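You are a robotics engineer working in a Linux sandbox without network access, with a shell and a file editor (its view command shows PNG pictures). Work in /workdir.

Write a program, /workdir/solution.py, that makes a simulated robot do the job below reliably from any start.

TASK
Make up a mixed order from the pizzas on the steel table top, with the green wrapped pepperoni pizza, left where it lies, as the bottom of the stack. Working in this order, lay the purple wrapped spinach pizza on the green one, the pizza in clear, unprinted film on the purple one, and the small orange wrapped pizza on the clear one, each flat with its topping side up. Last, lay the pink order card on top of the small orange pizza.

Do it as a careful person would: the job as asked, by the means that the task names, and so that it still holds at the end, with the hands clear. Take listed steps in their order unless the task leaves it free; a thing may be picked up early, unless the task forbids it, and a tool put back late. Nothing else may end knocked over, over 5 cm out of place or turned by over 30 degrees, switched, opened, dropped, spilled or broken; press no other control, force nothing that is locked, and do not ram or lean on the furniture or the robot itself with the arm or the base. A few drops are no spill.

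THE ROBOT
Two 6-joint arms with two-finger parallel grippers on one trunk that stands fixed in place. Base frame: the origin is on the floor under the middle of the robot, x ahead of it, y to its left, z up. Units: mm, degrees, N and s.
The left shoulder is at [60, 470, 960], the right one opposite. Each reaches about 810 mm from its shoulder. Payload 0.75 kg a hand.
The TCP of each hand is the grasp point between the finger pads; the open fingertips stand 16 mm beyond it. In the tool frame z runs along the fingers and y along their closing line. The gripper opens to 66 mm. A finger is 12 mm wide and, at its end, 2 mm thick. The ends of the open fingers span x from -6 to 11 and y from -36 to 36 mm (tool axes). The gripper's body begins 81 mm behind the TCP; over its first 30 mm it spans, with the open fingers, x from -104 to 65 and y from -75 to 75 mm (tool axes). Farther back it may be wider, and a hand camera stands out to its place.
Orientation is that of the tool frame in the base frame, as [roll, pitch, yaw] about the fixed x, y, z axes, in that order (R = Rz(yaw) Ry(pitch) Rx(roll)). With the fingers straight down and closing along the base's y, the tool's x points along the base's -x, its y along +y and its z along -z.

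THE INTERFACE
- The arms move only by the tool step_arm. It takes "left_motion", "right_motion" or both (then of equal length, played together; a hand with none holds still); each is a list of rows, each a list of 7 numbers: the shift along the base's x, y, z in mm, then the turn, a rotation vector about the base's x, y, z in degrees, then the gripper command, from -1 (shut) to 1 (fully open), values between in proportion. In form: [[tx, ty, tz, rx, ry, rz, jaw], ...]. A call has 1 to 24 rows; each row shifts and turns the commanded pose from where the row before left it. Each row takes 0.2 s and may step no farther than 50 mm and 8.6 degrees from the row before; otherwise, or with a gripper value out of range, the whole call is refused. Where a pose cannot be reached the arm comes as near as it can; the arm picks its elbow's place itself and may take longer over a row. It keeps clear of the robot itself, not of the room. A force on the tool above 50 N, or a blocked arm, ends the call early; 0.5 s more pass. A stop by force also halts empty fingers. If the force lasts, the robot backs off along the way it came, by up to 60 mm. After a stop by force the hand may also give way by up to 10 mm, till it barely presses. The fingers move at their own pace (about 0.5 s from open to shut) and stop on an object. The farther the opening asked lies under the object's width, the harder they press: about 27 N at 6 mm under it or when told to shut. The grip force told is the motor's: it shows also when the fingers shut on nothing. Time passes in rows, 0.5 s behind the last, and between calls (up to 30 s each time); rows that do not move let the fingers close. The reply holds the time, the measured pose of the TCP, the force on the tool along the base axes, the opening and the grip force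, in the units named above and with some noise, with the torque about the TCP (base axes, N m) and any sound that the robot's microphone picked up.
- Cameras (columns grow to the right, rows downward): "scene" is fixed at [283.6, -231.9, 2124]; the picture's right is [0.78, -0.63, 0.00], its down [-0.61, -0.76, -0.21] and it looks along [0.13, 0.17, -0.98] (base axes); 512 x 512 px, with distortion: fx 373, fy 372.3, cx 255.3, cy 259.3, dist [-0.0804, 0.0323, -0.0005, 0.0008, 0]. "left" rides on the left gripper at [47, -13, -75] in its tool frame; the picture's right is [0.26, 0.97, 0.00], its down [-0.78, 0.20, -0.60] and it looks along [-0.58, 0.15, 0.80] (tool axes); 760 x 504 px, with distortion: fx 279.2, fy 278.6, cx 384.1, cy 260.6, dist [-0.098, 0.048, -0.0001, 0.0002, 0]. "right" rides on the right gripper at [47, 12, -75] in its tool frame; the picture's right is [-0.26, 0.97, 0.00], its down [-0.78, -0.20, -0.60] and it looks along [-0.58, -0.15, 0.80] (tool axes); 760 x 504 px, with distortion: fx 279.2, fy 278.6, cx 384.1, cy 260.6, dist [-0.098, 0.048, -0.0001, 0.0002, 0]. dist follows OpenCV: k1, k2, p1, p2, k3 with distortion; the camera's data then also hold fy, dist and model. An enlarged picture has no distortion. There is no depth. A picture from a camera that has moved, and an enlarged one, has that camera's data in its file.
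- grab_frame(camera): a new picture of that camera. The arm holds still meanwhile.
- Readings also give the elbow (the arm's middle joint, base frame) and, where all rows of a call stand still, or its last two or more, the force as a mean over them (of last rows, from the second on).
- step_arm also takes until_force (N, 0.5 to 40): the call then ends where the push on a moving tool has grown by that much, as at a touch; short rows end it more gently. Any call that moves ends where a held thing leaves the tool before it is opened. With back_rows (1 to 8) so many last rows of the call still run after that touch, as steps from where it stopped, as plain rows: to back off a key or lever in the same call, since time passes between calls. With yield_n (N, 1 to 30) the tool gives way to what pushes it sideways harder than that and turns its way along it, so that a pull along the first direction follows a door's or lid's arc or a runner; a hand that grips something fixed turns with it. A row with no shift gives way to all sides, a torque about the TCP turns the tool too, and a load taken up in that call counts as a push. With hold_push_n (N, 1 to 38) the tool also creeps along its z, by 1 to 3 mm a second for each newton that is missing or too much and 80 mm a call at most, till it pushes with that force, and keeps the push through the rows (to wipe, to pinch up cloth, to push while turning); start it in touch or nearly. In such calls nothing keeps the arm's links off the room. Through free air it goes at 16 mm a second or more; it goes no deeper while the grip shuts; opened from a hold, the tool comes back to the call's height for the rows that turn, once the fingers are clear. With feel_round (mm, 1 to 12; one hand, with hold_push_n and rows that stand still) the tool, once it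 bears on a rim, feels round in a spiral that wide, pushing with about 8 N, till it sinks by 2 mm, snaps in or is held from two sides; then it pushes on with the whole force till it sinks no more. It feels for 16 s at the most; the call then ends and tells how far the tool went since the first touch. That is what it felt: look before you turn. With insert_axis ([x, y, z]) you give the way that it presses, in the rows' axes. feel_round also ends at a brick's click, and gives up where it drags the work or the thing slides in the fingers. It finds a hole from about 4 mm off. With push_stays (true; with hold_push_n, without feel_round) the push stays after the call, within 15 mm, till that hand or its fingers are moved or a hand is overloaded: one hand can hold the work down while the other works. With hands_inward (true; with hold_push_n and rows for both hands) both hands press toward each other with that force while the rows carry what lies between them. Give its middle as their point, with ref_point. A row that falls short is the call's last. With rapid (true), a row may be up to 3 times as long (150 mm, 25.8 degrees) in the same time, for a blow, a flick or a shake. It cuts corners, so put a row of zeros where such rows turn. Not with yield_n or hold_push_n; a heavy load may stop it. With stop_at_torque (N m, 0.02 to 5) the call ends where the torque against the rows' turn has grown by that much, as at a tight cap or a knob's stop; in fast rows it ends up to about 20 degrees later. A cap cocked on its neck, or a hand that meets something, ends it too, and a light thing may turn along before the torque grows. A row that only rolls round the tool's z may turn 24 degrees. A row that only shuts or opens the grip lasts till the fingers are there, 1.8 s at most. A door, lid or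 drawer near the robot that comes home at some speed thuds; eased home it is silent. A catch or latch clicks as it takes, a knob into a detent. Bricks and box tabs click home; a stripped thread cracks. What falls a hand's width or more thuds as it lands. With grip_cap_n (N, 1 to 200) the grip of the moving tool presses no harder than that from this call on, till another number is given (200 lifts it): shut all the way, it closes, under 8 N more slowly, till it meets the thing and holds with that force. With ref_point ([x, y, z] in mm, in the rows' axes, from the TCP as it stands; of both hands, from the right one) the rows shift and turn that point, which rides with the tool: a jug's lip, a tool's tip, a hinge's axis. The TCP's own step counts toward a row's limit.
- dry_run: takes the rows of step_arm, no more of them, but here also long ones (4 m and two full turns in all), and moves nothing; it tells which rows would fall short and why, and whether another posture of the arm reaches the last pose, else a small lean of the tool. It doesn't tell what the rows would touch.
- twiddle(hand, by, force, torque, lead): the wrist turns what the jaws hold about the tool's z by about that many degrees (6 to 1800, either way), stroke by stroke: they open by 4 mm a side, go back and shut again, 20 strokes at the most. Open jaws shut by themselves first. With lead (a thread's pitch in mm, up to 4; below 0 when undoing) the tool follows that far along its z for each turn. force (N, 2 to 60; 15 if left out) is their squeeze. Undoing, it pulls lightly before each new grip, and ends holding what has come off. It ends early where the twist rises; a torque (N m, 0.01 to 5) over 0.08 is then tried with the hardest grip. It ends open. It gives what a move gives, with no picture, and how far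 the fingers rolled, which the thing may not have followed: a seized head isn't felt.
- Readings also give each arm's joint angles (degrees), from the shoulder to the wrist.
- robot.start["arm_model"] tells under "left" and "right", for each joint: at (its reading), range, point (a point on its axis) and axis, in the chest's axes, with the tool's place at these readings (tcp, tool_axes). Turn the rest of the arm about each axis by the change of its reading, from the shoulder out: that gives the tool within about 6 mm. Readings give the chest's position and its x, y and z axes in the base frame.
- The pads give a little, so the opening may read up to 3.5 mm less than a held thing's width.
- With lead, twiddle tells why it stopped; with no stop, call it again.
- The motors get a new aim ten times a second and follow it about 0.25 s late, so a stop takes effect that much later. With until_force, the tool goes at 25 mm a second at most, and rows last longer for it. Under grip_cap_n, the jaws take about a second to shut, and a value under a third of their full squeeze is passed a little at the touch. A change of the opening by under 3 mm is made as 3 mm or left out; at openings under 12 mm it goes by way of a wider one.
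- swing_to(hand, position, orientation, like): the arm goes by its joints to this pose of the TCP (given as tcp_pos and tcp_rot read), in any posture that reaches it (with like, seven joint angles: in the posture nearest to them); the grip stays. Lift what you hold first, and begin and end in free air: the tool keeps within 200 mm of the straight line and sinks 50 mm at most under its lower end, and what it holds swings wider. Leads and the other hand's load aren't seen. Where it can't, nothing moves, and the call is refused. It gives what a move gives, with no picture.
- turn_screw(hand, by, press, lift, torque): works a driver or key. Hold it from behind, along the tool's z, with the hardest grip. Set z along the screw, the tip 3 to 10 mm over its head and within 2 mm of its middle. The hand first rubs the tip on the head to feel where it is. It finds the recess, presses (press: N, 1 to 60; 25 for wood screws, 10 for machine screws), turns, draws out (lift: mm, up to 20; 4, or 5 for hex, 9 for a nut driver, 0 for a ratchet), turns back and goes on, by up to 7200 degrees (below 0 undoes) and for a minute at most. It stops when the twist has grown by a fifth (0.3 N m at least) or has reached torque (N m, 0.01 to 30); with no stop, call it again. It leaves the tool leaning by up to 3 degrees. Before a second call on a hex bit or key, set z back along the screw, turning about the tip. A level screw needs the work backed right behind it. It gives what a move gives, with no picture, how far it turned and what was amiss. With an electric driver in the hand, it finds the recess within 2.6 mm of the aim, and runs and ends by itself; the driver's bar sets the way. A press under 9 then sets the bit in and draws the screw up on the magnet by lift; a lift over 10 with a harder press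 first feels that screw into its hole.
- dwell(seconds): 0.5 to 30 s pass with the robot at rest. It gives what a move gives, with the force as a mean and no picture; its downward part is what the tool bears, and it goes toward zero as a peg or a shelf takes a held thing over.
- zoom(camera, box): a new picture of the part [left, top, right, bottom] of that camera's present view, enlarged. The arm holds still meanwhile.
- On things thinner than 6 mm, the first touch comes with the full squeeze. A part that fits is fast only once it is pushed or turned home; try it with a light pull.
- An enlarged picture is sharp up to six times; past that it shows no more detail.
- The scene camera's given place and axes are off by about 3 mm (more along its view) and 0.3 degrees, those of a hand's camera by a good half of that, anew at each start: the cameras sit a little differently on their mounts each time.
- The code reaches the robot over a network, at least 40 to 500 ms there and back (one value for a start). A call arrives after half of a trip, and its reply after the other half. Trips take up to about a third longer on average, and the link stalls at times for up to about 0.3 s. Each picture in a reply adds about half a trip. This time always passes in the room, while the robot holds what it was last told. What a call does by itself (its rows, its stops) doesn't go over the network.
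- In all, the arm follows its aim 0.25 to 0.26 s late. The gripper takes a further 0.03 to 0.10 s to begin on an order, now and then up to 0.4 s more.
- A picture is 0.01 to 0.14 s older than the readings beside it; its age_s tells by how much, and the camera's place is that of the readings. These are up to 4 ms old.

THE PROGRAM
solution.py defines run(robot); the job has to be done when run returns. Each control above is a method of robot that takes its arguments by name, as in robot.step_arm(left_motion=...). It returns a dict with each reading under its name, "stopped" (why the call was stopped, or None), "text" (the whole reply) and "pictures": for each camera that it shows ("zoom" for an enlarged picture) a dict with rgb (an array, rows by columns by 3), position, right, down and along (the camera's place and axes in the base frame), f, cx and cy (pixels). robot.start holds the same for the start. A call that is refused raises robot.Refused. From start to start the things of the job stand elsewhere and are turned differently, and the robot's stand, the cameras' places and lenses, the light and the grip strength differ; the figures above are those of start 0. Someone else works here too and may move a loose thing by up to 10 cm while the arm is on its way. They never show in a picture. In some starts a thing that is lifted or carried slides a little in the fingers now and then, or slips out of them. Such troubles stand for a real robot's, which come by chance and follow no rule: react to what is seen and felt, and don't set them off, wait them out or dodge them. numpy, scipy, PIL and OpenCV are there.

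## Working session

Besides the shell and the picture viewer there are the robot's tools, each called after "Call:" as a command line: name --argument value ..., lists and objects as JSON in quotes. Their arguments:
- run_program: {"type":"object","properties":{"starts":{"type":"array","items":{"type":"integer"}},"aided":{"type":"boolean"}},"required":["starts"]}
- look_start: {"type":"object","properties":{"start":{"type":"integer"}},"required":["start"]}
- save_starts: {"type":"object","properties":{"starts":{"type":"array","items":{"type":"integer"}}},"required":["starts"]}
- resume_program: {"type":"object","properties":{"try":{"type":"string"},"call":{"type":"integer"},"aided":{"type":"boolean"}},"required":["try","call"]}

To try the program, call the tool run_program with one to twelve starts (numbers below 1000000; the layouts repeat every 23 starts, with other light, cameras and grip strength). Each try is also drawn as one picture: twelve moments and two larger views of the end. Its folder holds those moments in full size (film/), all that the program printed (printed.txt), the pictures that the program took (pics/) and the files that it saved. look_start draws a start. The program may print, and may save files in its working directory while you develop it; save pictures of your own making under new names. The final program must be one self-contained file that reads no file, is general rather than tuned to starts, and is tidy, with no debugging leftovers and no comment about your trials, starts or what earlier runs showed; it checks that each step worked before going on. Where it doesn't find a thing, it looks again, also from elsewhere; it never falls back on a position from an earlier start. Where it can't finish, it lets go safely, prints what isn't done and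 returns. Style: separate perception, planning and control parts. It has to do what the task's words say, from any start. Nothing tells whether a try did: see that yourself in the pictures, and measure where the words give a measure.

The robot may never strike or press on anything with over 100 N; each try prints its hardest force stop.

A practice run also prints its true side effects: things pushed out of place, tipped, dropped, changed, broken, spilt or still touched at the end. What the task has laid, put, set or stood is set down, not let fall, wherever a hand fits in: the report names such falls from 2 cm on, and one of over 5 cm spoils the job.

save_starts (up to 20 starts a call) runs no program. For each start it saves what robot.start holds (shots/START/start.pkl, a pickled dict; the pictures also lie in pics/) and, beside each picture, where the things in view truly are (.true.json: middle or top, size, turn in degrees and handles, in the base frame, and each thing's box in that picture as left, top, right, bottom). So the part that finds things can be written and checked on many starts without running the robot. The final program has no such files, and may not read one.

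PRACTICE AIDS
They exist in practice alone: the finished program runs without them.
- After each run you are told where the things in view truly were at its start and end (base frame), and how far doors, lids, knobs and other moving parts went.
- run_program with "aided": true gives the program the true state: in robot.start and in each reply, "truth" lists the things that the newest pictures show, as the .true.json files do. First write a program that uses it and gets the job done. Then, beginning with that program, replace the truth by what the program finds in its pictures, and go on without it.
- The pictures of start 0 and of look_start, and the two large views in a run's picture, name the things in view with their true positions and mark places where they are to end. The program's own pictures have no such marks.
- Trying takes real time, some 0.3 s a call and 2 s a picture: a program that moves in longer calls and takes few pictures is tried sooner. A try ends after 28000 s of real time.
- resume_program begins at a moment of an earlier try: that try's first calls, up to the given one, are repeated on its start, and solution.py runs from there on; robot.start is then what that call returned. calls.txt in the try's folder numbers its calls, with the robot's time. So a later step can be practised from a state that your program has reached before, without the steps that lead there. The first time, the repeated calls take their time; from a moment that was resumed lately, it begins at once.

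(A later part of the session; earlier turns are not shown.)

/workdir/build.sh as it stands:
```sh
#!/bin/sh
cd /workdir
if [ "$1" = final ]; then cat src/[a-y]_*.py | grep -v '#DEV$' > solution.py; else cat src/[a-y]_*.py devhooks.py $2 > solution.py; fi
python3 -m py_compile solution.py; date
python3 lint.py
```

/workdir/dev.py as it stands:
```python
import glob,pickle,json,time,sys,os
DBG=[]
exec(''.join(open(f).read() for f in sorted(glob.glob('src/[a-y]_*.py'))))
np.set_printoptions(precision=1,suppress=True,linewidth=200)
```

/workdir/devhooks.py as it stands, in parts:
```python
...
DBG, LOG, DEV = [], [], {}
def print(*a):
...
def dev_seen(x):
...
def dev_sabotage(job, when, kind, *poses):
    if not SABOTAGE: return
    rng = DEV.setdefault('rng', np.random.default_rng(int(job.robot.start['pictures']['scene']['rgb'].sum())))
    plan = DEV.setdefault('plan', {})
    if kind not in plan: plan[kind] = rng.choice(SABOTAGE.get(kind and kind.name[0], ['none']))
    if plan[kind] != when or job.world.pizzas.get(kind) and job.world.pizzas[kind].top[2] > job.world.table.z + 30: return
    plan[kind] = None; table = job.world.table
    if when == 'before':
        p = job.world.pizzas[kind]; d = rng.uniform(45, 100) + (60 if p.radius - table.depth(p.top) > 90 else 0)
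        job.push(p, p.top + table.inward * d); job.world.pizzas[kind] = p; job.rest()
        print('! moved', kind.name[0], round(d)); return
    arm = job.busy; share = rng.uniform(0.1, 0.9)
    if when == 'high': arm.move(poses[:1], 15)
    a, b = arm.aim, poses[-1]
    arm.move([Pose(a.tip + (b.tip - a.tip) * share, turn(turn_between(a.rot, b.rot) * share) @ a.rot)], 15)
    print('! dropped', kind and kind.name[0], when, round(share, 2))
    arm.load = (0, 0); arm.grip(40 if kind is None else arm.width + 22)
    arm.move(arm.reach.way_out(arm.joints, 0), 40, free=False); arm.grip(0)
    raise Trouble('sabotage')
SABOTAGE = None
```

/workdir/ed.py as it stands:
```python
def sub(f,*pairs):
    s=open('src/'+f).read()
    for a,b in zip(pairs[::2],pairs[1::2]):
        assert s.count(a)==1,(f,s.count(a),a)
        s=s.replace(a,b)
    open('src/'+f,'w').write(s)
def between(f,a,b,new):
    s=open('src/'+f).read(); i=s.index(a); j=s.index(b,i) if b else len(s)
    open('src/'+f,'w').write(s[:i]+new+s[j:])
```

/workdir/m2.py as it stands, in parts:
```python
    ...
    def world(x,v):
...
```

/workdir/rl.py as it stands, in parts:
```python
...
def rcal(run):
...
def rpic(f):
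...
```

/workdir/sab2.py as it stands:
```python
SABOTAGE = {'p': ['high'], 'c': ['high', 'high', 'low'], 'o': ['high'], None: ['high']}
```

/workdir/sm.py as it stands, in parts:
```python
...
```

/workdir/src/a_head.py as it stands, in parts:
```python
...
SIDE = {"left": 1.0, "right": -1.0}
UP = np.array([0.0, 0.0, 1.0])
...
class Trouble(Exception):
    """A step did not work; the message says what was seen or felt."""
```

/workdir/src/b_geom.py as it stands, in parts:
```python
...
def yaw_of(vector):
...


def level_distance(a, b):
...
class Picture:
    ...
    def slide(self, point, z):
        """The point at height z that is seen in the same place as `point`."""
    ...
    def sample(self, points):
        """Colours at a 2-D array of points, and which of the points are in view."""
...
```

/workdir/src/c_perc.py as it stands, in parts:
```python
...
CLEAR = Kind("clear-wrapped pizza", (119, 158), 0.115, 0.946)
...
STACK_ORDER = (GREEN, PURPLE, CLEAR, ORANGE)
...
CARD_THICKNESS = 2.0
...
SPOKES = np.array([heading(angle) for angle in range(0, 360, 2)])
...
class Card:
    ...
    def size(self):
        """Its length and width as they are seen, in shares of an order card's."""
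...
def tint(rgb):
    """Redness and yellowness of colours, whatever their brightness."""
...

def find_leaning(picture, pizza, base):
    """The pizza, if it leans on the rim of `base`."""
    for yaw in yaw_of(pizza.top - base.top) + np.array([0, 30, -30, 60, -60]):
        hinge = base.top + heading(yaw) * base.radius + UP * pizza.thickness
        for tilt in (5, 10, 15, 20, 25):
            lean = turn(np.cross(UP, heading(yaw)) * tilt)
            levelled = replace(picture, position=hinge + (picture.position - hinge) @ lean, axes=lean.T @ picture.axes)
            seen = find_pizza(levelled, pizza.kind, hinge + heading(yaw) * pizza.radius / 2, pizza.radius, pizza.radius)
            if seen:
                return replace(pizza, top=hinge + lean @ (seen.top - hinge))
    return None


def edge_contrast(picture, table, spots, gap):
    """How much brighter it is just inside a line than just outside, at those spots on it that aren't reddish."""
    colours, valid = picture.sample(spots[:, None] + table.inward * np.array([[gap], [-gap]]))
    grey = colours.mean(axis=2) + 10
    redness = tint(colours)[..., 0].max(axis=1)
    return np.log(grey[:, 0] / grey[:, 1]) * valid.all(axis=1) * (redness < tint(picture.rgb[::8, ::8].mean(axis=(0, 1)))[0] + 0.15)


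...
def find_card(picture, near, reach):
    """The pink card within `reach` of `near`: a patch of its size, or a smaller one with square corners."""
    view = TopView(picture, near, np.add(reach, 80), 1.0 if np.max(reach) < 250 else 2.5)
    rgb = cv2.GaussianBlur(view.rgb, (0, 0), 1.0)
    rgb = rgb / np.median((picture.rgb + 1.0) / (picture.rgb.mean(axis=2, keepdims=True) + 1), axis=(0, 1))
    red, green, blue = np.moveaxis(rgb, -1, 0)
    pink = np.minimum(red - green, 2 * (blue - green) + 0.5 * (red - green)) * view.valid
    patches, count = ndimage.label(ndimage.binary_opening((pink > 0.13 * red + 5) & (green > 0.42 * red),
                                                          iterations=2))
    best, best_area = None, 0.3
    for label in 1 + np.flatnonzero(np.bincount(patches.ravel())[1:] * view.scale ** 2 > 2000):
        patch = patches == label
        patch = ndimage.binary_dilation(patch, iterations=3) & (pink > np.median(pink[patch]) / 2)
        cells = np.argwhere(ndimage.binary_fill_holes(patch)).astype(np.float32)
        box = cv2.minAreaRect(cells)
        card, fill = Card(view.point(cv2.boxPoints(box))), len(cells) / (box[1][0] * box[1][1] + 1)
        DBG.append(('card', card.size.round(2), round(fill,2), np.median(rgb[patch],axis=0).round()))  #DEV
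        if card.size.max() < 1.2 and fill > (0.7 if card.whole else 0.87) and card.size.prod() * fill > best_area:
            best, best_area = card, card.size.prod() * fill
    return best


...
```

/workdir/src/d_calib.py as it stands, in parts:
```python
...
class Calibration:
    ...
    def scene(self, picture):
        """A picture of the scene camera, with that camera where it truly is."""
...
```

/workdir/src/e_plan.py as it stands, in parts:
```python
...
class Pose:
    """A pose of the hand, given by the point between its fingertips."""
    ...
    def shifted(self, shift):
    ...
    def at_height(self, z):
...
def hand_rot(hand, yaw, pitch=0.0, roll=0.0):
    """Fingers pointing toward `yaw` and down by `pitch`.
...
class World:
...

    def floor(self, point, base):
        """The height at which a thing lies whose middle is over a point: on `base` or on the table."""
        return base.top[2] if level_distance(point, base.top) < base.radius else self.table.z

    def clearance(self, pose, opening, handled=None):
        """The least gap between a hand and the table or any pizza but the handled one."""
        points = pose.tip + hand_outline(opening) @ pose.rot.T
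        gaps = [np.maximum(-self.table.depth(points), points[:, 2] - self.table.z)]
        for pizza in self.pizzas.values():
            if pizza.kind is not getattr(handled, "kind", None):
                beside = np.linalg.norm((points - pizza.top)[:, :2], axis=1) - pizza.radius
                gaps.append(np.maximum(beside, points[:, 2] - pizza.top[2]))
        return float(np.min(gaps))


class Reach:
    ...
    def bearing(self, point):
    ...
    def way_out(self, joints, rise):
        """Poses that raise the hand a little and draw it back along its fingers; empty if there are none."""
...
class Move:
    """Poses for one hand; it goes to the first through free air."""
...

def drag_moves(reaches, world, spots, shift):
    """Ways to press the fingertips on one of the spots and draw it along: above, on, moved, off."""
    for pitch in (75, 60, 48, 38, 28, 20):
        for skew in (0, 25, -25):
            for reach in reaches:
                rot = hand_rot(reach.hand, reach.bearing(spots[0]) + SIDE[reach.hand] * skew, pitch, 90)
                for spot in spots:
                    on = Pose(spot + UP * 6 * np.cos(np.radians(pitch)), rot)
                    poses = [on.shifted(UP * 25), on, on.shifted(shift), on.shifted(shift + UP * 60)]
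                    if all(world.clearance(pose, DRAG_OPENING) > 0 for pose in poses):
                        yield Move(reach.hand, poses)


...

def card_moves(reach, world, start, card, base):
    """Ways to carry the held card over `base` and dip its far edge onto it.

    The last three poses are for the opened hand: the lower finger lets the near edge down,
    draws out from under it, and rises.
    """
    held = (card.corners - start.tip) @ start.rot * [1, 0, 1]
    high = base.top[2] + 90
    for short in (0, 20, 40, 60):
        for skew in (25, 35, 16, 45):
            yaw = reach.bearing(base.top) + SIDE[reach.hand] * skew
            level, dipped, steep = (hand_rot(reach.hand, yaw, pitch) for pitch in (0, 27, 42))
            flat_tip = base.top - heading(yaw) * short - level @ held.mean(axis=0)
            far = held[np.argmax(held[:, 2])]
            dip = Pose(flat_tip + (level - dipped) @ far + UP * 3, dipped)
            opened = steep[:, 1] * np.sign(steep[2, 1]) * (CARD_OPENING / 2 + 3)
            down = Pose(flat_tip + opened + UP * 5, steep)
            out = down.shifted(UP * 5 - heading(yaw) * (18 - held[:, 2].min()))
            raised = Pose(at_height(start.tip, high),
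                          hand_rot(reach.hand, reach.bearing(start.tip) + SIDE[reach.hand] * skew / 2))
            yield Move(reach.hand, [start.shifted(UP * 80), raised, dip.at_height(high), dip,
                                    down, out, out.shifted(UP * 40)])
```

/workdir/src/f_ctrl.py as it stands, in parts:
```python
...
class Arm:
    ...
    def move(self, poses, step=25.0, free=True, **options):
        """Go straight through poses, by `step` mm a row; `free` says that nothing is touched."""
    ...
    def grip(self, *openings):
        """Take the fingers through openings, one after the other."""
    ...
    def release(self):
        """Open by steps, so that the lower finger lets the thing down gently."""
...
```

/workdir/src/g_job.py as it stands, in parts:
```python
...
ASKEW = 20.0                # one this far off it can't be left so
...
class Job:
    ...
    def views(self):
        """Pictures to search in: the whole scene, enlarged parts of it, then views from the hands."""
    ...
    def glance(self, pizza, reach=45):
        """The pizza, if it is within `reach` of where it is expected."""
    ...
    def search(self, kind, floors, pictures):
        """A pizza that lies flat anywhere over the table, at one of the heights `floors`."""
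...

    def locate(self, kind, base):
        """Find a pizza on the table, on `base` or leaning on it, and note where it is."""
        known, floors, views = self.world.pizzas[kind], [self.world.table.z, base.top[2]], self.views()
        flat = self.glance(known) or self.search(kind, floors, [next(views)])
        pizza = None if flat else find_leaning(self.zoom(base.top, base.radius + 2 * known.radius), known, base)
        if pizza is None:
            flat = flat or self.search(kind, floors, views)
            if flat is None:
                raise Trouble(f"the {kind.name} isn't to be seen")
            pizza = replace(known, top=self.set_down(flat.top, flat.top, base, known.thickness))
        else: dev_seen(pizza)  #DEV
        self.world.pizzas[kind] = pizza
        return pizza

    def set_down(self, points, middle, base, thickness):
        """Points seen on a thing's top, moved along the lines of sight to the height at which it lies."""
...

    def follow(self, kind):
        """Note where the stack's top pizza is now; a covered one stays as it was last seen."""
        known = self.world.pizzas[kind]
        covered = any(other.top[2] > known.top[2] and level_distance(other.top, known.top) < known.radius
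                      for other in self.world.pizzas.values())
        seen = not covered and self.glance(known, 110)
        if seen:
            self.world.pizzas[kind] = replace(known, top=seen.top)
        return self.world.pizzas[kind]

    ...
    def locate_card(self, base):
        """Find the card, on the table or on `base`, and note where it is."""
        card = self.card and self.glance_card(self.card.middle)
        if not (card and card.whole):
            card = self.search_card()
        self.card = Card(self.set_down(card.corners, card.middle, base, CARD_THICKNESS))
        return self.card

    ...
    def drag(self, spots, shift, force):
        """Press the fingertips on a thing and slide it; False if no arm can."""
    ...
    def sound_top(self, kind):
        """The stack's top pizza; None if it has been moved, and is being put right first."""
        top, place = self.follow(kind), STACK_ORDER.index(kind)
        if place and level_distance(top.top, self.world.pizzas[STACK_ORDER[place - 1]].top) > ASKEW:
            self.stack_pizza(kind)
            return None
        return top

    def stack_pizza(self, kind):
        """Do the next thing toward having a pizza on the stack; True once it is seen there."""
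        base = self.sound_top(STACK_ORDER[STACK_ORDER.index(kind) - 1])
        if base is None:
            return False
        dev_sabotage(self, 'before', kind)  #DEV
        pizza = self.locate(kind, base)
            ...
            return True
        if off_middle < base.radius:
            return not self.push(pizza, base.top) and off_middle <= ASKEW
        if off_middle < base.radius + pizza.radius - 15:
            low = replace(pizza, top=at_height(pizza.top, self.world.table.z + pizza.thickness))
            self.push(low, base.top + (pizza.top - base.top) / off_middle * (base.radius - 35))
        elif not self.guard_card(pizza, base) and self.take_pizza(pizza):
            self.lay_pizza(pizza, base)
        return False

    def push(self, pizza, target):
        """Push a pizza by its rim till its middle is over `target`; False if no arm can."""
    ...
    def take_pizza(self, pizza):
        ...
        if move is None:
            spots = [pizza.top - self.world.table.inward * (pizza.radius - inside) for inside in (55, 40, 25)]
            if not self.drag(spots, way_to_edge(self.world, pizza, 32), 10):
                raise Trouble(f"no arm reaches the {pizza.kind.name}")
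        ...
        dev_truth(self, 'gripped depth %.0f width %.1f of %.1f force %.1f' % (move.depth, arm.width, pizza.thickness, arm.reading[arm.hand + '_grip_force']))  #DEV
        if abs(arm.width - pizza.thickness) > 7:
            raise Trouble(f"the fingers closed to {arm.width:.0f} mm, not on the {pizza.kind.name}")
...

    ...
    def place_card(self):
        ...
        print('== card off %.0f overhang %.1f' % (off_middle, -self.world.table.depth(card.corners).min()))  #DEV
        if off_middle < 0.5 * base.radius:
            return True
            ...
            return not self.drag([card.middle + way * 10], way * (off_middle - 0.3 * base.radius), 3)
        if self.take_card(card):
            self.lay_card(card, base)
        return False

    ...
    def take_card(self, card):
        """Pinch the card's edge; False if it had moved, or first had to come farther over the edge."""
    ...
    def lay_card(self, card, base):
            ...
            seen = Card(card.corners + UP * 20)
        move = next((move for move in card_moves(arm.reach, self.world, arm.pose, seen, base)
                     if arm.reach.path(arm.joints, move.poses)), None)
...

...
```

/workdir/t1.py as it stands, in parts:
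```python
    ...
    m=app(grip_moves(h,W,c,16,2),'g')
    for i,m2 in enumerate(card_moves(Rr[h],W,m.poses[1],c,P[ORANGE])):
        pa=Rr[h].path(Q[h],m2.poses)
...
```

Call:
run_program --starts '[54,62,69,99,24,51]' --aided true

```text
start 54: the program ran to its end; ended at 550 s after 416 calls; force stops 0; side effects: frozen small on the floor; picture: runs/015_start54/film.png
truly, at the start (base frame, mm): wrapped pizza middle [621.0, 159.0, 905.0], turned -179.0 degrees; wrapped pizza middle [625.0, -146.0, 905.0], turned -179.0 degrees; clear-wrapped pizza middle [566.0, 458.0, 903.0], turned -179.0 degrees; small wrapped pizza middle [624.0, -446.0, 907.0], turned -179.0 degrees; order card middle [573.0, -602.0, 896.0], turned -89.0 degrees
truly, at the end (base frame, mm): wrapped pizza middle [621.0, -145.0, 927.0], turned 157.0 degrees; wrapped pizza middle [624.0, -146.0, 905.0], turned -179.0 degrees; clear-wrapped pizza middle [617.0, -143.0, 946.0], turned 161.0 degrees; small wrapped pizza middle [-107.0, -1142.0, 5.0], turned -65.0 degrees; order card middle [573.0, -602.0, 896.0], turned -89.0 degrees; piece of crust middle [685.0, -727.0, 905.0]; scrap tub middle [685.0, -760.0, 935.0], turned -89.0 degrees
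! dropped p high 0.4
Trouble: sabotage
! dropped c high 0.85
Trouble: sabotage
! dropped o high 0.53
Trouble: sabotage
Trouble: the orange pizza isn't to be seen
Trouble: the orange pizza isn't to be seen
Trouble: the orange pizza isn't to be seen
Stopped, as the orange pizza isn't to be seen. Not done: lay the orange pizza on the clear-wrapped pizza; lay the order card on the orange pizza.

start 62: the program ran to its end; ended at 596 s after 469 calls; force stops 0; side effects: none; picture: runs/015_start62/film.png
truly, at the start (base frame, mm): wrapped pizza middle [657.0, 239.0, 919.0], turned 179.0 degrees; wrapped pizza middle [649.0, -36.0, 919.0], turned 179.0 degrees; clear-wrapped pizza middle [665.0, 575.0, 916.0], turned 93.0 degrees; small wrapped pizza middle [633.0, -333.0, 920.0], turned 179.0 degrees; order card middle [590.0, -495.0, 911.0], turned -91.0 degrees
truly, at the end (base frame, mm): wrapped pizza middle [649.0, -33.0, 938.0], turned 166.0 degrees; wrapped pizza middle [648.0, -36.0, 919.0], turned 179.0 degrees; clear-wrapped pizza middle [648.0, -34.0, 955.0], turned 68.0 degrees; small wrapped pizza middle [645.0, -35.0, 972.0], turned -157.0 degrees; order card middle [652.0, -35.0, 983.0], turned -67.0 degrees; scrap tub middle [706.0, -666.0, 949.0], turned -79.0 degrees; piece of crust middle [725.0, -627.0, 919.0]
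! dropped p high 0.47
Trouble: sabotage
! dropped c low 0.74
Trouble: sabotage
! dropped o high 0.12
Trouble: sabotage
! dropped None high 0.66
Trouble: sabotage

start 69: the program ran to its end; ended at 556 s after 464 calls; force stops 0; side effects: order card was dropped, not set down; order card was let fall 6 cm into its place; picture: runs/015_start69/film.png
truly, at the start (base frame, mm): wrapped pizza middle [595.0, 200.0, 907.0], turned 177.0 degrees; wrapped pizza middle [580.0, -104.0, 907.0], turned 177.0 degrees; clear-wrapped pizza middle [559.0, 502.0, 905.0], turned 177.0 degrees; small wrapped pizza middle [560.0, -404.0, 909.0], turned 177.0 degrees; order card middle [500.0, -556.0, 898.0], turned -93.0 degrees
truly, at the end (base frame, mm): wrapped pizza middle [578.0, -100.0, 929.0], turned 167.0 degrees; wrapped pizza middle [580.0, -104.0, 907.0], turned 177.0 degrees; clear-wrapped pizza middle [577.0, -96.0, 948.0], turned 166.0 degrees; small wrapped pizza middle [589.0, -77.0, 967.0], turned -161.0 degrees; order card middle [576.0, -135.0, 979.0], turned -88.0 degrees; piece of crust middle [604.0, -687.0, 907.0]; scrap tub middle [602.0, -721.0, 937.0], turned -93.0 degrees; piece of crust middle [601.0, -754.0, 906.0]
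! dropped p high 0.43
Trouble: sabotage
! dropped c low 0.31
Trouble: sabotage
! dropped o high 0.33
Trouble: sabotage
! dropped None high 0.82
Trouble: sabotage
Stopped, as too many attempts. Not done: lay the order card on the orange pizza.

start 99: the program ran to its end; ended at 513 s after 462 calls; force stops 0; side effects: order card on the floor; picture: runs/015_start99/film.png
truly, at the start (base frame, mm): wrapped pizza middle [716.0, 224.0, 902.0], turned 179.0 degrees; wrapped pizza middle [697.0, -85.0, 902.0], turned 179.0 degrees; clear-wrapped pizza middle [652.0, 526.0, 899.0], turned 179.0 degrees; small wrapped pizza middle [677.0, -380.0, 903.0], turned 179.0 degrees; order card middle [621.0, -534.0, 893.0], turned -91.0 degrees
truly, at the end (base frame, mm): wrapped pizza middle [695.0, -85.0, 924.0], turned 155.0 degrees; wrapped pizza middle [697.0, -85.0, 902.0], turned 179.0 degrees; clear-wrapped pizza middle [690.0, -84.0, 944.0], turned -176.0 degrees; small wrapped pizza middle [693.0, -83.0, 963.0], turned 180.0 degrees; piece of crust middle [728.0, -662.0, 901.0]; scrap tub middle [727.0, -696.0, 931.0], turned -91.0 degrees
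! dropped p high 0.9
Trouble: sabotage
! dropped c high 0.51
Trouble: sabotage
! dropped o high 0.44
Trouble: sabotage
! heard thud 372.6
Trouble: the card isn't to be seen
Trouble: the card isn't to be seen
Trouble: no arm reaches the card
Trouble: the card isn't to be seen
Stopped, as the card isn't to be seen. Not done: lay the order card on the orange pizza.

start 24: the program ran to its end; ended at 606 s after 479 calls; force stops 0; side effects: order card on the floor; picture: runs/015_start24/film.png
truly, at the start (base frame, mm): wrapped pizza middle [636.0, 156.0, 904.0], turned -178.0 degrees; wrapped pizza middle [635.0, -154.0, 904.0], turned -178.0 degrees; clear-wrapped pizza middle [553.0, 537.0, 902.0], turned -54.0 degrees; small wrapped pizza middle [633.0, -449.0, 906.0], turned -178.0 degrees; order card middle [581.0, -615.0, 895.0], turned -88.0 degrees
truly, at the end (base frame, mm): wrapped pizza middle [634.0, -154.0, 927.0], turned 152.0 degrees; wrapped pizza middle [636.0, -154.0, 904.0], turned -178.0 degrees; clear-wrapped pizza middle [634.0, -153.0, 946.0], turned -80.0 degrees; small wrapped pizza middle [633.0, -153.0, 966.0], turned -147.0 degrees; order card middle [162.0, -767.0, -5.0], turned -84.0 degrees; piece of crust middle [700.0, -728.0, 903.0]; scrap tub middle [702.0, -762.0, 933.0], turned -88.0 degrees
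! dropped p high 0.81
Trouble: sabotage
! dropped c high 0.85
Trouble: sabotage
! dropped o high 0.15
Trouble: sabotage
Trouble: the card isn't to be seen
Trouble: the card isn't to be seen
Trouble: the card isn't to be seen
Trouble: the card isn't to be seen
Stopped, as the card isn't to be seen. Not done: lay the order card on the orange pizza.

start 51: the program ran to its end; ended at 502 s after 449 calls; force stops 0; side effects: none; picture: runs/015_start51/film.png
truly, at the start (base frame, mm): wrapped pizza middle [617.0, 259.0, 919.0], turned -176.0 degrees; wrapped pizza middle [638.0, -40.0, 919.0], turned -176.0 degrees; clear-wrapped pizza middle [596.0, 582.0, 917.0], turned 2.0 degrees; small wrapped pizza middle [653.0, -344.0, 920.0], turned -176.0 degrees; order card middle [610.0, -503.0, 910.0], turned -86.0 degrees
truly, at the end (base frame, mm): wrapped pizza middle [636.0, -39.0, 941.0], turned 159.0 degrees; wrapped pizza middle [639.0, -40.0, 919.0], turned -176.0 degrees; clear-wrapped pizza middle [633.0, -37.0, 960.0], turned -22.0 degrees; small wrapped pizza middle [630.0, -36.0, 979.0], turned -145.0 degrees; order card middle [635.0, -36.0, 991.0], turned -91.0 degrees; piece of crust middle [729.0, -621.0, 918.0]; scrap tub middle [731.0, -655.0, 948.0], turned -86.0 degrees; piece of crust middle [734.0, -688.0, 918.0]
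! dropped p high 0.37
Trouble: sabotage
! dropped c low 0.82
Trouble: sabotage
! dropped o high 0.23
Trouble: sabotage
! dropped None high 0.76
Trouble: sabotage
```

```bash
cd /workdir && python3 sm.py 015 | sed 's/<Trouble: sabotage>//g'
```

```text
015_start24: P310/43 g40 P315/72 g68 [t2 dw0.5] <! dropped p high 0.81>  P302/66 g63 [t4 dw1.3] [t2 dw1.3] P67 P2 | C694/107 g66 [t4 dw1.3] [t4 dw1.3 s-3,0] <! dropped c high 0.85>  C335/100 g66 [t4 dw1.3] [t2 dw1.3] C78 C2 | O296/49 g46 O299/64 g59 [t2 dw0.5] <! dropped o high 0.15>  O281/107 g59 [t3 dw0.5] [t3 dw0.8] O83 O2 | <Trouble: the card isn't to be seen> <Trouble: the card isn't to be seen> <Trouble: the card isn't to be seen> <Trouble: the card isn't to be seen> <Stopped, as the card isn't to be seen. Not done: lay the ord> F 24.2
015_start51: P300/60 g57 P303/72 g67 [t1 dw0.4] <! dropped p high 0.37>  P305/49 g46 P308/72 g67 [t1 dw0.4] [t3 dw1.5 s-2,3] P74 P2 | C623/54 g51 C623/72 g65 [t1] <! dropped c low 0.82>  C610/39 g36 C609/72 g65 [t1] [t0] [t3 dw0.7 s-4,-0] C76 C4 | O307/46 g43 O312/63 g58 [t1 dw0.4] <! dropped o high 0.23>  O278/107 g58 [t2 dw0.4] [t3 dw0.4] O83 O2 | K474/28.6 g16 <! dropped None high 0.76>  K222/38.8 g16 K4 | F 32.2
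015_start54: P305/57 g54 P309/70 g66 [t2] <! dropped p high 0.4>  P314/46 g43 P315/70 g66 [t1] [t2] P72 P4 | C605/104 g64 [t2] [t2] <! dropped c high 0.85>  C332/105 g64 [t2] [t3] C72 C4 | O304/44 g41 O307/61 g57 [t3] <! dropped o high 0.53>  <Trouble: the orange pizza isn't to be seen> <Trouble: the orange pizza isn't to be seen> <Trouble: the orange pizza isn't to be seen> <Stopped, as the orange pizza isn't to be seen. Not done: lay> F 33.0
015_start62: P275/51 g48 P276/65 g60 [t3] <! dropped p high 0.47>  P287/59 g56 [t3] [t3] P61 P3 | C608/46 g43 C608/64 g58 [t2] <! dropped c low 0.74>  C601/23 g20 C600/63 g58 [t3] [t3] [t3] C69 C1 | O300/46 g43 O299/56 g51 [t3] <! dropped o high 0.12>  O297/30 g27 O298/55 g51 [t3] [t3] O74 O1 | K617/33.7 g16 <! dropped None high 0.66>  K217/-13.0 K220/23.7 g16 K7 | F 33.0
015_start69: P305/59 g56 P308/72 g66 [t2] <! dropped p high 0.43>  P322/68 g65 [t2] [t3] P71 P4 | C607/106 g65 [t2] <! dropped c low 0.31>  C603/106 g65 [t2] [t2] [t2] C73 C4 | O307/45 g42 O312/63 g57 [t2] <! dropped o high 0.33>  O277/94 g57 [t2] [t2] O84 O1 | K473/28.4 g16 <! dropped None high 0.82>  K89 O51 K89 O48 K88 O23 O23 O23 O23 O23 O23 O23 O23 <Stopped, as too many attempts. Not done: lay the order card > F 33.2
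015_start99: P310/42 g39 P316/76 g68 [t1] <! dropped p high 0.9>  P312/74 g68 [t2] [t2] P73 P2 | C612/108 g66 [t1 dw0.4] [t4 dw1.3] <! dropped c high 0.51>  C385/113 g66 [t1 dw0.2] [t1 dw0.2] [t0 dw0.7] C77 C4 | O296/48 g45 O298/63 g58 [t2] <! dropped o high 0.44>  O362/33 g30w+2 O363/62 g58w+5 <! heard thud 372.6> [t2 dw-5.3] [t2 dw-5.3] [t1 dw-5.3] O81 O3 | <Trouble: the card isn't to be seen> <Trouble: the card isn't to be seen> K193/-102.5 <Trouble: no arm reaches the card> <Trouble: the card isn't to be seen> <Stopped, as the card isn't to be seen. Not done: lay the ord> F 18.9
```

```bash
cd /workdir && python3 - <<'E'
from ed import *
sub('e_plan.py','''    high = base.top[2] + 90
''','',
'''            raised = Pose(at_height(start.tip, high),
                          hand_rot(reach.hand, reach.bearing(start.tip) + SIDE[reach.hand] * skew / 2))
            yield Move(reach.hand, [start.shifted(UP * 80), raised, dip.at_height(high), dip,
                                    down, out, out.shifted(UP * 40)])''',
'''            above = dip.shifted(UP * 18)
            raised = Pose(at_height(start.tip, above.tip[2]),
                          hand_rot(reach.hand, reach.bearing(start.tip) + SIDE[reach.hand] * skew, 27))
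            yield Move(reach.hand, [start.at_height(above.tip[2]), raised, above, dip,
                                    down, out, out.shifted(UP * 40)])''',
'def card_moves(reach, world, start','def card_moves(reach, start')
sub('c_perc.py','''        if card.size.max() < 1.2 and fill > (0.7 if card.whole else 0.87) and card.size.prod() * fill > best_area:
''','''        likely = fill > 0.7 if card.whole else fill > 0.87 and np.median(bluish[patch]) > 0
        if likely and card.size.max() < 1.2 and card.size.prod() * fill > best_area:
''',
'''    patches, count = ndimage.label(ndimage.binary_opening((pink > 0.13 * red + 5) & (green > 0.42 * red),
                                                          iterations=2))
''','''    bluish = blue - green - 0.25 * (red - green)
    patches, _ = ndimage.label(ndimage.binary_opening((pink > 0.13 * red + 5) & (green > 0.42 * red), iterations=2))
''')
sub('g_job.py','card_moves(arm.reach, self.world, arm.pose','card_moves(arm.reach, arm.pose')
between('g_job.py','        if off_middle < 0.5 * base.radius:','        if self.take_card(card):\n            self.lay','''        if off_middle < base.radius:
            return True
''')
between('g_job.py','        top, place = self.follow(kind)','    def stack_pizza','''        top, place = self.follow(kind), STACK_ORDER.index(kind)
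        askew = place and level_distance(top.top, self.world.pizzas[STACK_ORDER[place - 1]].top) > ASKEW
        return None if askew and not self.stack_pizza(kind) else top

''')
sub('g_job.py','            return not self.push(pizza, base.top) and off_middle <= ASKEW\n',
'''            return not (self.push(pizza, base.top) or off_middle > ASKEW
                        and self.drag(press_spots(self.world, pizza), at_height(base.top - pizza.top, 0), 2))
''',
'''            spots = [pizza.top - self.world.table.inward * (pizza.radius - inside) for inside in (55, 40, 25)]
            if not self.drag(spots, way_to_edge''','''            if not self.drag(press_spots(self.world, pizza), way_to_edge''')
sub('e_plan.py','def drag_moves(','''def press_spots(world, pizza):
    """Spots on the near side of a pizza's top."""
    return [pizza.top - world.table.inward * (pizza.radius - inside) for inside in (55, 40, 25)]


def drag_moves(''')
s=open('devhooks.py').read()
s=s.replace('''    arm.load = (0, 0); arm.grip(40 if kind is None else arm.width + 22)
    arm.move(arm.reach.way_out(arm.joints, 0), 40, free=False); arm.grip(0)
''','''    if kind:
        p = job.world.pizzas[kind]; H = job.world.pizzas[STACK_ORDER[STACK_ORDER.index(kind) - 1]].top[2] - table.z
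        arm.move([Pose(at_height(arm.aim.tip, table.z + p.thickness / 2 + (0.7 * H if when == 'high' else 2)), hand_rot(arm.hand, yaw_of(arm.aim.ahead)))], 5, free=False)
        arm.release()
    else: arm.grip(40)
    arm.move(arm.reach.way_out(arm.joints, 0), 15, free=False); arm.move([arm.aim.shifted(UP * 30)]); arm.grip(0)
''').replace('rng.uniform(0.1, 0.9)','rng.uniform(0.25, 0.62) if kind else rng.uniform(0.5, 0.75)')
open('devhooks.py','w').write(s)
open('sab2.py','w').write("SABOTAGE = {'p': ['high'], 'c': ['high'], 'o': ['high'], None: ['high']}\n")
E
sed -i 's/card_moves(Rr\[h\],W,/card_moves(Rr[h],/' t1.py; ./build.sh dev sab2.py; python3 t1.py | grep -o "card.*" | cut -c1-50 | paste - - -
```

```text
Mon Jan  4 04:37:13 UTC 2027
card 0 [ 46.  20.  77. 143. -47. -37.] 1s	card 0 [ 39.  24.  70. 145. -49. -40.] 1s	card 0 [ 45.  23.  74. 144. -47. -38.] 1s
card 4 [ 47.  36.  48. 149. -57. -47.] 1s	card 0 [ 44.  21.  77. 143. -47. -37.] 1s	card 8 [ 42.  38.  48. 148. -56. -45.] 1s
card 0 [ 40.  23.  72. 144. -48. -39.] 1s	card 0 [ 43.  41.  42. 151. -58. -49.] 1s	card 0 [ 44.  21.  77. 143. -47. -37.] 1s
card 0 [ 38.  25.  71. 144. -48. -39.] 1s	card 0 [ 41.  21.  75. 144. -48. -38.] 1s	card 0 [ 47.  35.  53. 149. -54. -46.] 1s
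card 2 [ 42.  40.  43. 160. -53. -62.] 1s	card 0 [ 47.  36.  48. 150. -57. -48.] 1s	card 0 [ 40.  21.  74. 145. -49. -40.] 1s
```

Call:
run_program --starts '[54,62,69,99]' --aided true

```text
start 54: the program ran to its end; ended at 366 s after 275 calls; force stops 0; side effects: pizza line clear tipped; pizza line clear on the floor; picture: runs/016_start54/film.png
truly, at the start (base frame, mm): wrapped pizza middle [621.0, 159.0, 905.0], turned -179.0 degrees; wrapped pizza middle [625.0, -146.0, 905.0], turned -179.0 degrees; clear-wrapped pizza middle [566.0, 458.0, 903.0], turned -179.0 degrees; small wrapped pizza middle [624.0, -446.0, 907.0], turned -179.0 degrees; order card middle [573.0, -602.0, 896.0], turned -89.0 degrees
truly, at the end (base frame, mm): 
! dropped p high 0.39
Trouble: sabotage
! dropped c high 0.5
Trouble: sabotage
! heard thud 286.1
Stopped, as too many attempts. Not done: lay the clear-wrapped pizza on the purple pizza; lay the orange pizza on the clear-wrapped pizza; lay the order card on the orange pizza.

start 62: the program ran to its end; ended at 571 s after 378 calls; force stops 0; side effects: none; picture: runs/016_start62/film.png
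truly, at the start (base frame, mm): wrapped pizza middle [657.0, 239.0, 919.0], turned 179.0 degrees; wrapped pizza middle [649.0, -36.0, 919.0], turned 179.0 degrees; clear-wrapped pizza middle [665.0, 575.0, 916.0], turned 93.0 degrees; small wrapped pizza middle [633.0, -333.0, 920.0], turned 179.0 degrees; order card middle [590.0, -495.0, 911.0], turned -91.0 degrees
truly, at the end (base frame, mm): wrapped pizza middle [635.0, -73.0, 938.0], turned 154.0 degrees; wrapped pizza middle [653.0, 3.0, 919.0], turned -179.0 degrees; clear-wrapped pizza middle [664.0, 91.0, 945.0], turned 71.0 degrees; small wrapped pizza middle [604.0, -248.0, 920.0], turned 166.0 degrees; order card middle [526.0, -397.0, 911.0], turned -104.0 degrees; piece of crust middle [698.0, -623.0, 919.0]; scrap tub middle [697.0, -657.0, 949.0], turned -91.0 degrees; piece of crust middle [697.0, -690.0, 918.0]; ink pad middle [1112.0, 156.0, 917.0], turned 179.0 degrees
! dropped p high 0.42
Trouble: sabotage
! dropped c high 0.42
Trouble: sabotage
Stopped, as too many attempts. Not done: lay the clear-wrapped pizza on the purple pizza; lay the orange pizza on the clear-wrapped pizza; lay the order card on the orange pizza.

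start 69: the program ran to its end; ended at 541 s after 372 calls; force stops 0; side effects: none; picture: runs/016_start69/film.png
truly, at the start (base frame, mm): wrapped pizza middle [595.0, 200.0, 907.0], turned 177.0 degrees; wrapped pizza middle [580.0, -104.0, 907.0], turned 177.0 degrees; clear-wrapped pizza middle [559.0, 502.0, 905.0], turned 177.0 degrees; small wrapped pizza middle [560.0, -404.0, 909.0], turned 177.0 degrees; order card middle [500.0, -556.0, 898.0], turned -93.0 degrees
truly, at the end (base frame, mm): wrapped pizza middle [593.0, -145.0, 929.0], turned 170.0 degrees; wrapped pizza middle [580.0, -108.0, 907.0], turned 177.0 degrees; clear-wrapped pizza middle [567.0, 74.0, 931.0], turned 179.0 degrees; small wrapped pizza middle [579.0, -393.0, 909.0], turned 173.0 degrees; order card middle [506.0, -540.0, 898.0], turned -97.0 degrees; piece of crust middle [604.0, -687.0, 907.0]; scrap tub middle [602.0, -721.0, 937.0], turned -93.0 degrees; piece of crust middle [601.0, -754.0, 906.0]
! dropped p high 0.4
Trouble: sabotage
! dropped c high 0.28
Trouble: sabotage
Stopped, as too many attempts. Not done: lay the clear-wrapped pizza on the purple pizza; lay the orange pizza on the clear-wrapped pizza; lay the order card on the orange pizza.

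start 99: the program ran to its end; ended at 328 s after 296 calls; force stops 1, the hardest at 57 N; side effects: none; picture: runs/016_start99/film.png
truly, at the start (base frame, mm): wrapped pizza middle [716.0, 224.0, 902.0], turned 179.0 degrees; wrapped pizza middle [697.0, -85.0, 902.0], turned 179.0 degrees; clear-wrapped pizza middle [652.0, 526.0, 899.0], turned 179.0 degrees; small wrapped pizza middle [677.0, -380.0, 903.0], turned 179.0 degrees; order card middle [621.0, -534.0, 893.0], turned -91.0 degrees
truly, at the end (base frame, mm): wrapped pizza middle [735.0, -122.0, 924.0], turned -115.0 degrees; wrapped pizza middle [735.0, -116.0, 902.0], turned -174.0 degrees; clear-wrapped pizza middle [764.0, 67.0, 932.0], turned -155.0 degrees; small wrapped pizza middle [677.0, -388.0, 903.0], turned 179.0 degrees; order card middle [621.0, -542.0, 893.0], turned -91.0 degrees; piece of crust middle [728.0, -662.0, 901.0]; scrap tub middle [727.0, -696.0, 931.0], turned -91.0 degrees; piece of crust middle [727.0, -729.0, 901.0]
! dropped p high 0.62
Trouble: sabotage
Trouble: the right arm can't go that way
! dropped c high 0.34
Trouble: sabotage
Trouble: the left arm stopped: stopped in row 13 (left hand): the force on the tool passed its limit at 57 N (the readings are from after the stop); the commanded pose is now the measured one
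Stopped, as too many attempts. Not done: lay the clear-wrapped pizza on the purple pizza; lay the orange pizza on the clear-wrapped pizza; lay the order card on the orange pizza.
```

```bash
cd /workdir && python3 sm.py 016 | sed 's/<Trouble: sabotage>//g'
```

```text
016_start54: P305/58 g55 P309/70 g66 [t4] <! dropped p high 0.39>  P200/88 P123/106 P6 | C605/104 g64 [t3] [t3] <! dropped c high 0.5>  C188/107 C162/151 <! heard thud 286.1> C20 C25 C27 C25 C25 C25 C25 C25 C25 C25 C25 <Stopped, as too many attempts. Not done: lay the clear-wrapp> F 33.2
016_start62: P275/51 g48 P278/65 g60 [t3] <! dropped p high 0.42>  P173/84 P94 P7 | C615/46 g43 C614/64 g58 [t2] [t2] <! dropped c high 0.42>  C192/89 P51 P28 C165/37 P57 C162/45 P57 C161/29 P55 C162/33 P57 C161/34 <Stopped, as too many attempts. Not done: lay the clear-wrapp> F 33.1
016_start69: P304/59 g56 P307/71 g66 [t2] <! dropped p high 0.4>  P195/93 P120/92 P3 | C606/105 g65 [t2] [t2] <! dropped c high 0.28>  C259/109 P45 C222/97 P46 C227/97 P48 C223/91 P38 C219/86 P32 C221/84 P37 C222/87 <Stopped, as too many attempts. Not done: lay the clear-wrapp> F 32.5
016_start99: P311/42 g39 P313/73 g68 [t2] <! dropped p high 0.62>  P144/104 P113/38 <Trouble: the right arm can't go that way> P167/92 P155/87 P115/57 P6 | C653/108 g66 [t2] [t4 dw1.3] <! dropped c high 0.34>  C240/105 <Trouble: the left arm stopped: stopped in row 13 (left hand)> C219/94 C185/-11 C185/-10 C185/-11 C185/-10 C185/-10 C185/-11 C185/-10 C185/-10 C185/-10 C185/-10 C185/-10 <Stopped, as too many attempts. Not done: lay the clear-wrapp> F 21.5
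```

```bash
cd /workdir && grep -h "^seen.*tilt', \([6-9]\|[12][0-9]\))" runs/016*/dev.txt | cut -c6-140 | sed 's/ pizza//' | awk '!s[$0]++' | head -24; cat > p5.py <<'E'
exec(open('rl.py').read())
out={k.name:[] for k in STACK_ORDER}
for run in sorted(glob.glob('runs/01[1-2]*')):
    r=run[5:]; st,cal=rcal(r)
    L=open(run+'/dev.txt').read().split('\ncalib')[0].split('\n')[-4:]
    pics=[cal.scene(rpic(f)) for f in sorted(glob.glob(run+'/pics/*_zoom.png'))[:4]]
    for k,l,pic in zip(STACK_ORDER,L,pics):
        if k.name not in l: continue
        v=[float(x) for x in re.findall(r'-?[\d.]+',l)[:4]]; top=np.array(v[:3])+UP*10; R=v[3]
        vals=[]
        for off in ([0,0,0],) if k is CLEAR else ([0,0,0],[25,0,0],[-25,0,0],[0,25,0]):
            t=tint(pic.sample(top+off+SPOKES[:,None]*np.linspace(.2,.9,8)[:,None]*R)[0]).reshape(-1,2)
            vals.append(np.percentile(np.linalg.norm(t-np.median(t,0),axis=1),95))
        t0=tint(pic.sample(top+SPOKES[:,None]*np.linspace(.2,.9,8)[:,None]*R)[0])[...,1]
        out[k.name].append((min(vals),np.median(t0)))
for k,v in out.items(): print(k); print((np.array(v).T*100).round().astype(int))
E
python3 p5.py
```

```text
purple [594.   51.6 903. ] R 147.9 (0.82,) ('err', [4.0, 0.6, -17.0], 145.5, 'tilt', 6)
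clear-wrapped [571.8  35.7 900.4] R 145.9 (0.84,) ('err', [7.8, 0.7, -33.6], 142.0, 'tilt', 14)
clear-wrapped [528.2 -24.7 900.5] R 144.6 (0.69,) ('err', [7.2, -2.7, -34.5], 142.0, 'tilt', 18)
purple [622.4 133.1 917.7] R 133.5 (0.84,) ('err', [-0.6, -1.9, -15.3], 132.5, 'tilt', 6)
clear-wrapped [614.5 145.  915.5] R 127.7 (0.69,) ('err', [-4.5, -3.0, -25.5], 129.0, 'tilt', 11)
clear-wrapped [665.5 123.7 915.3] R 131.4 (0.73,) ('err', [-1.5, -0.3, -29.7], 129.0, 'tilt', 13)
clear-wrapped [658.2 120.2 915.3] R 131.2 (0.74,) ('err', [-1.8, -0.8, -30.7], 129.0, 'tilt', 14)
clear-wrapped [673.5 119.2 915.4] R 130.6 (0.72,) ('err', [-0.5, -1.8, -30.6], 129.0, 'tilt', 14)
clear-wrapped [669.5 119.3 915.3] R 130.8 (0.79,) ('err', [-1.5, -1.7, -30.7], 129.0, 'tilt', 14)
clear-wrapped [668.5 118.8 915.3] R 130.9 (0.76,) ('err', [-1.5, -1.2, -30.7], 129.0, 'tilt', 14)
purple [551.8  90.2 906. ] R 148.9 (1.0,) ('err', [-4.2, -0.8, -17.0], 147.0, 'tilt', 6)
clear-wrapped [535.9 152.4 903.5] R 145.1 (0.96,) ('err', [-4.1, -1.6, -23.5], 143.5, 'tilt', 9)
clear-wrapped [545.6 115.6 903.4] R 146.3 (0.78,) ('err', [-4.4, -2.4, -27.6], 143.5, 'tilt', 11)
clear-wrapped [546.3 120.8 903.4] R 146.2 (0.76,) ('err', [-4.7, -1.2, -26.6], 143.5, 'tilt', 11)
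clear-wrapped [552.  114.7 903.4] R 146.1 (0.77,) ('err', [-5.0, -2.3, -27.6], 143.5, 'tilt', 11)
clear-wrapped [556.5 114.8 903.4] R 145.7 (0.73,) ('err', [-4.5, -3.2, -27.6], 143.5, 'tilt', 11)
clear-wrapped [558.7 116.9 903.4] R 146.1 (0.77,) ('err', [-4.3, -2.1, -27.6], 143.5, 'tilt', 11)
clear-wrapped [556.  115.3 903.4] R 146.2 (0.78,) ('err', [-5.0, -1.7, -27.6], 143.5, 'tilt', 11)
purple [643.8  47.8 899.5] R 151.5 (0.61,) ('err', [-5.2, -0.2, -24.5], 150.0, 'tilt', 9)
purple [662.2  81.5 921.7] R 149.7 (1.0,) ('err', [-2.8, 1.5, 4.7], 150.0, 'tilt', 6)
purple [662.8  24.3 899.4] R 153.3 (1.0,) ('err', [-6.2, -2.7, -22.6], 150.0, 'tilt', 8)
clear-wrapped [643.6 102.9 896.8] R 149.6 (0.63,) ('err', [-6.4, -4.1, -28.2], 146.5, 'tilt', 10)
clear-wrapped [653.6  83.6 896.8] R 149.5 (0.68,) ('err', [-7.4, -5.4, -30.2], 146.5, 'tilt', 11)
clear-wrapped [758.   61.1 896.7] R 151.2 (0.81,) ('err', [-6.0, -5.9, -35.3], 146.5, 'tilt', 13)
green pizza
[[33 32 47 30 28 35 51 33 39 23 53 56 43 24 51 46 39 43 35 38]
 [11  9 14 13 23 12 19 11 14  8 19 11  9 14 12 18 -1 10  5  6]]
purple pizza
[[38 35 50 38 33 38 42 30 50 47 48 51 38 31 45 41 47 46 39 51]
 [15 13 14 14 26 13 17  9 17 17 20 11  9 14 12 18  3 10  9 10]]
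clear-wrapped pizza
[[15 16 18 17 16 18 18 15 19 19 20 20 16 17 23 17 19 19 17 19]
 [28 29 26 30 41 29 32 27 29 30 33 23 19 32 15 29 18 26 25 24]]
orange pizza
[[31 60 61 68 63 68 83 68 42 35 84 81 59 66 77 71 35 76 72 37]
 [13 19 15 20 31 19 21 18 17 13 22 12 10 23 15 19  1 14 16  9]]
```

```bash
cd /workdir && python3 - <<'E'
from ed import *
between('c_perc.py','def find_leaning(','def edge_contrast(','')
between('e_plan.py','    def floor(self','    def clearance(self','''    def floor(self, middle, base, radius=0.0):
        """The height under the middle of a thing that lies on `base` or on the table, or of a disc that leans."""
        beyond = level_distance(middle, base.top) - base.radius
        share = 1.0 if beyond <= 0 else radius / (radius + beyond) * np.clip((radius + 2 - beyond) / 16, 0, 1)
        return self.table.z + share * (base.top[2] - self.table.z)

''')
between('g_job.py','    def locate(self, kind, base):','    def follow(','''    def slide(self, points, z):
        """Points seen from above, moved along their lines of sight to another height."""
        return self.calibration.scene(self.camera.frame).slide(points, z)

    def locate(self, kind, base):
        """Find a pizza on the table, on `base` or leaning on it, and note where it is."""
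        known = self.world.pizzas[kind]
        seen = self.glance(known) or self.search(kind, [self.world.table.z, base.top[2]], self.views())
        if seen is None:
            raise Trouble(f"the {kind.name} isn't to be seen")
        top = seen.top
        for _ in range(2):
            top = self.slide(top, self.world.floor(top, base, known.radius) + known.thickness)
        self.world.pizzas[kind] = replace(known, top=top)
        if abs(top[2] - seen.top[2]) > 3: dev_seen(self.world.pizzas[kind])  #DEV
        return self.world.pizzas[kind]

''')
sub('g_job.py','Card(self.set_down(card.corners, card.middle, base, CARD_THICKNESS))','Card(self.slide(card.corners, self.world.floor(card.middle, base) + CARD_THICKNESS))',
'''        if off_middle < base.radius + pizza.radius - 15:
            low = replace(pizza, top=at_height(pizza.top, self.world.table.z + pizza.thickness))
            self.push(low, base.top + (pizza.top - base.top) / off_middle * (base.radius - 35))
        elif not self''','''        if not self''',
'if abs(arm.width - pizza.thickness) > 7:','if not -7 < arm.width - pizza.thickness < 12:')
E
./build.sh dev sab2.py
```

```text
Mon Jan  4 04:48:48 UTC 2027
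```

Call:
run_program --starts '[54,62,69,99]' --aided true

```text
start 54: the program ran to its end; ended at 551 s after 462 calls; force stops 0; side effects: pizza line clear tipped; pizza line clear on the floor; pizza line clear was dropped, not set down; clear-wrapped pizza was let fall 89 cm into its place; picture: runs/017_start54/film.png
truly, at the start (base frame, mm): wrapped pizza middle [621.0, 159.0, 905.0], turned -179.0 degrees; wrapped pizza middle [625.0, -146.0, 905.0], turned -179.0 degrees; clear-wrapped pizza middle [566.0, 458.0, 903.0], turned -179.0 degrees; small wrapped pizza middle [624.0, -446.0, 907.0], turned -179.0 degrees; order card middle [573.0, -602.0, 896.0], turned -89.0 degrees
truly, at the end (base frame, mm): 
! dropped p high 0.39
Trouble: sabotage
! dropped c high 0.5
Trouble: sabotage
Trouble: the left arm stopped: stopped in row 1 (left hand): the held thing left the tool; the commanded pose is now the measured one
! dropped o high 0.6
Trouble: sabotage
Trouble: the clear-wrapped pizza isn't to be seen
Stopped, as too many attempts. Not done: lay the orange pizza on the clear-wrapped pizza; lay the order card on the orange pizza.

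start 62: the program ran to its end; ended at 549 s after 422 calls; force stops 0; side effects: frozen small on the floor; frozen small was dropped, not set down; picture: runs/017_start62/film.png
truly, at the start (base frame, mm): wrapped pizza middle [657.0, 239.0, 919.0], turned 179.0 degrees; wrapped pizza middle [649.0, -36.0, 919.0], turned 179.0 degrees; clear-wrapped pizza middle [665.0, 575.0, 916.0], turned 93.0 degrees; small wrapped pizza middle [633.0, -333.0, 920.0], turned 179.0 degrees; order card middle [590.0, -495.0, 911.0], turned -91.0 degrees
truly, at the end (base frame, mm): wrapped pizza middle [648.0, -36.0, 938.0], turned 151.0 degrees; wrapped pizza middle [649.0, -36.0, 919.0], turned 179.0 degrees; clear-wrapped pizza middle [646.0, -36.0, 955.0], turned 65.0 degrees; small wrapped pizza middle [310.0, -542.0, 19.0], turned -71.0 degrees; order card middle [580.0, -496.0, 910.0], turned -91.0 degrees; piece of crust middle [698.0, -623.0, 919.0]; scrap tub middle [697.0, -657.0, 949.0], turned -91.0 degrees; piece of crust middle [697.0, -690.0, 918.0]
! dropped p high 0.42
Trouble: sabotage
! dropped c high 0.42
Trouble: sabotage
! dropped o high 0.55
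Trouble: the right arm stopped: right hand out of reach, approached as far as the arm can
Trouble: the orange pizza isn't to be seen
Trouble: the orange pizza isn't to be seen
Trouble: the orange pizza isn't to be seen
Stopped, as the orange pizza isn't to be seen. Not done: lay the orange pizza on the clear-wrapped pizza; lay the order card on the orange pizza.

start 69: the program ran to its end; ended at 497 s after 411 calls; force stops 0; side effects: none; picture: runs/017_start69/film.png
truly, at the start (base frame, mm): wrapped pizza middle [595.0, 200.0, 907.0], turned 177.0 degrees; wrapped pizza middle [580.0, -104.0, 907.0], turned 177.0 degrees; clear-wrapped pizza middle [559.0, 502.0, 905.0], turned 177.0 degrees; small wrapped pizza middle [560.0, -404.0, 909.0], turned 177.0 degrees; order card middle [500.0, -556.0, 898.0], turned -93.0 degrees
truly, at the end (base frame, mm): wrapped pizza middle [579.0, -106.0, 929.0], turned 148.0 degrees; wrapped pizza middle [580.0, -104.0, 907.0], turned 177.0 degrees; clear-wrapped pizza middle [578.0, -107.0, 948.0], turned 156.0 degrees; small wrapped pizza middle [526.0, -347.0, 938.0], turned 163.0 degrees; order card middle [484.0, -559.0, 898.0], turned -92.0 degrees; piece of crust middle [604.0, -687.0, 907.0]; scrap tub middle [602.0, -721.0, 937.0], turned -93.0 degrees; piece of crust middle [601.0, -754.0, 906.0]
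! dropped p high 0.4
Trouble: sabotage
! dropped c high 0.28
Trouble: sabotage
! dropped o high 0.35
Trouble: sabotage
Trouble: the orange pizza isn't to be seen
Trouble: the orange pizza isn't to be seen
Trouble: the orange pizza isn't to be seen
Stopped, as the orange pizza isn't to be seen. Not done: lay the orange pizza on the clear-wrapped pizza; lay the order card on the orange pizza.

start 99: the program ran to its end; ended at 318 s after 217 calls; force stops 0; side effects: none; picture: runs/017_start99/film.png
truly, at the start (base frame, mm): wrapped pizza middle [716.0, 224.0, 902.0], turned 179.0 degrees; wrapped pizza middle [697.0, -85.0, 902.0], turned 179.0 degrees; clear-wrapped pizza middle [652.0, 526.0, 899.0], turned 179.0 degrees; small wrapped pizza middle [677.0, -380.0, 903.0], turned 179.0 degrees; order card middle [621.0, -534.0, 893.0], turned -91.0 degrees
truly, at the end (base frame, mm): wrapped pizza middle [683.0, 57.0, 923.0], turned -173.0 degrees; wrapped pizza middle [701.0, -92.0, 902.0], turned 179.0 degrees; clear-wrapped pizza middle [652.0, 526.0, 899.0], turned 179.0 degrees; small wrapped pizza middle [677.0, -380.0, 903.0], turned 179.0 degrees; order card middle [621.0, -534.0, 893.0], turned -91.0 degrees; piece of crust middle [728.0, -662.0, 901.0]; scrap tub middle [727.0, -696.0, 931.0], turned -91.0 degrees
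! dropped p high 0.62
Trouble: sabotage
Stopped, as too many attempts. Not done: lay the purple pizza on the green pizza; lay the clear-wrapped pizza on the purple pizza; lay the orange pizza on the clear-wrapped pizza; lay the order card on the orange pizza.
```

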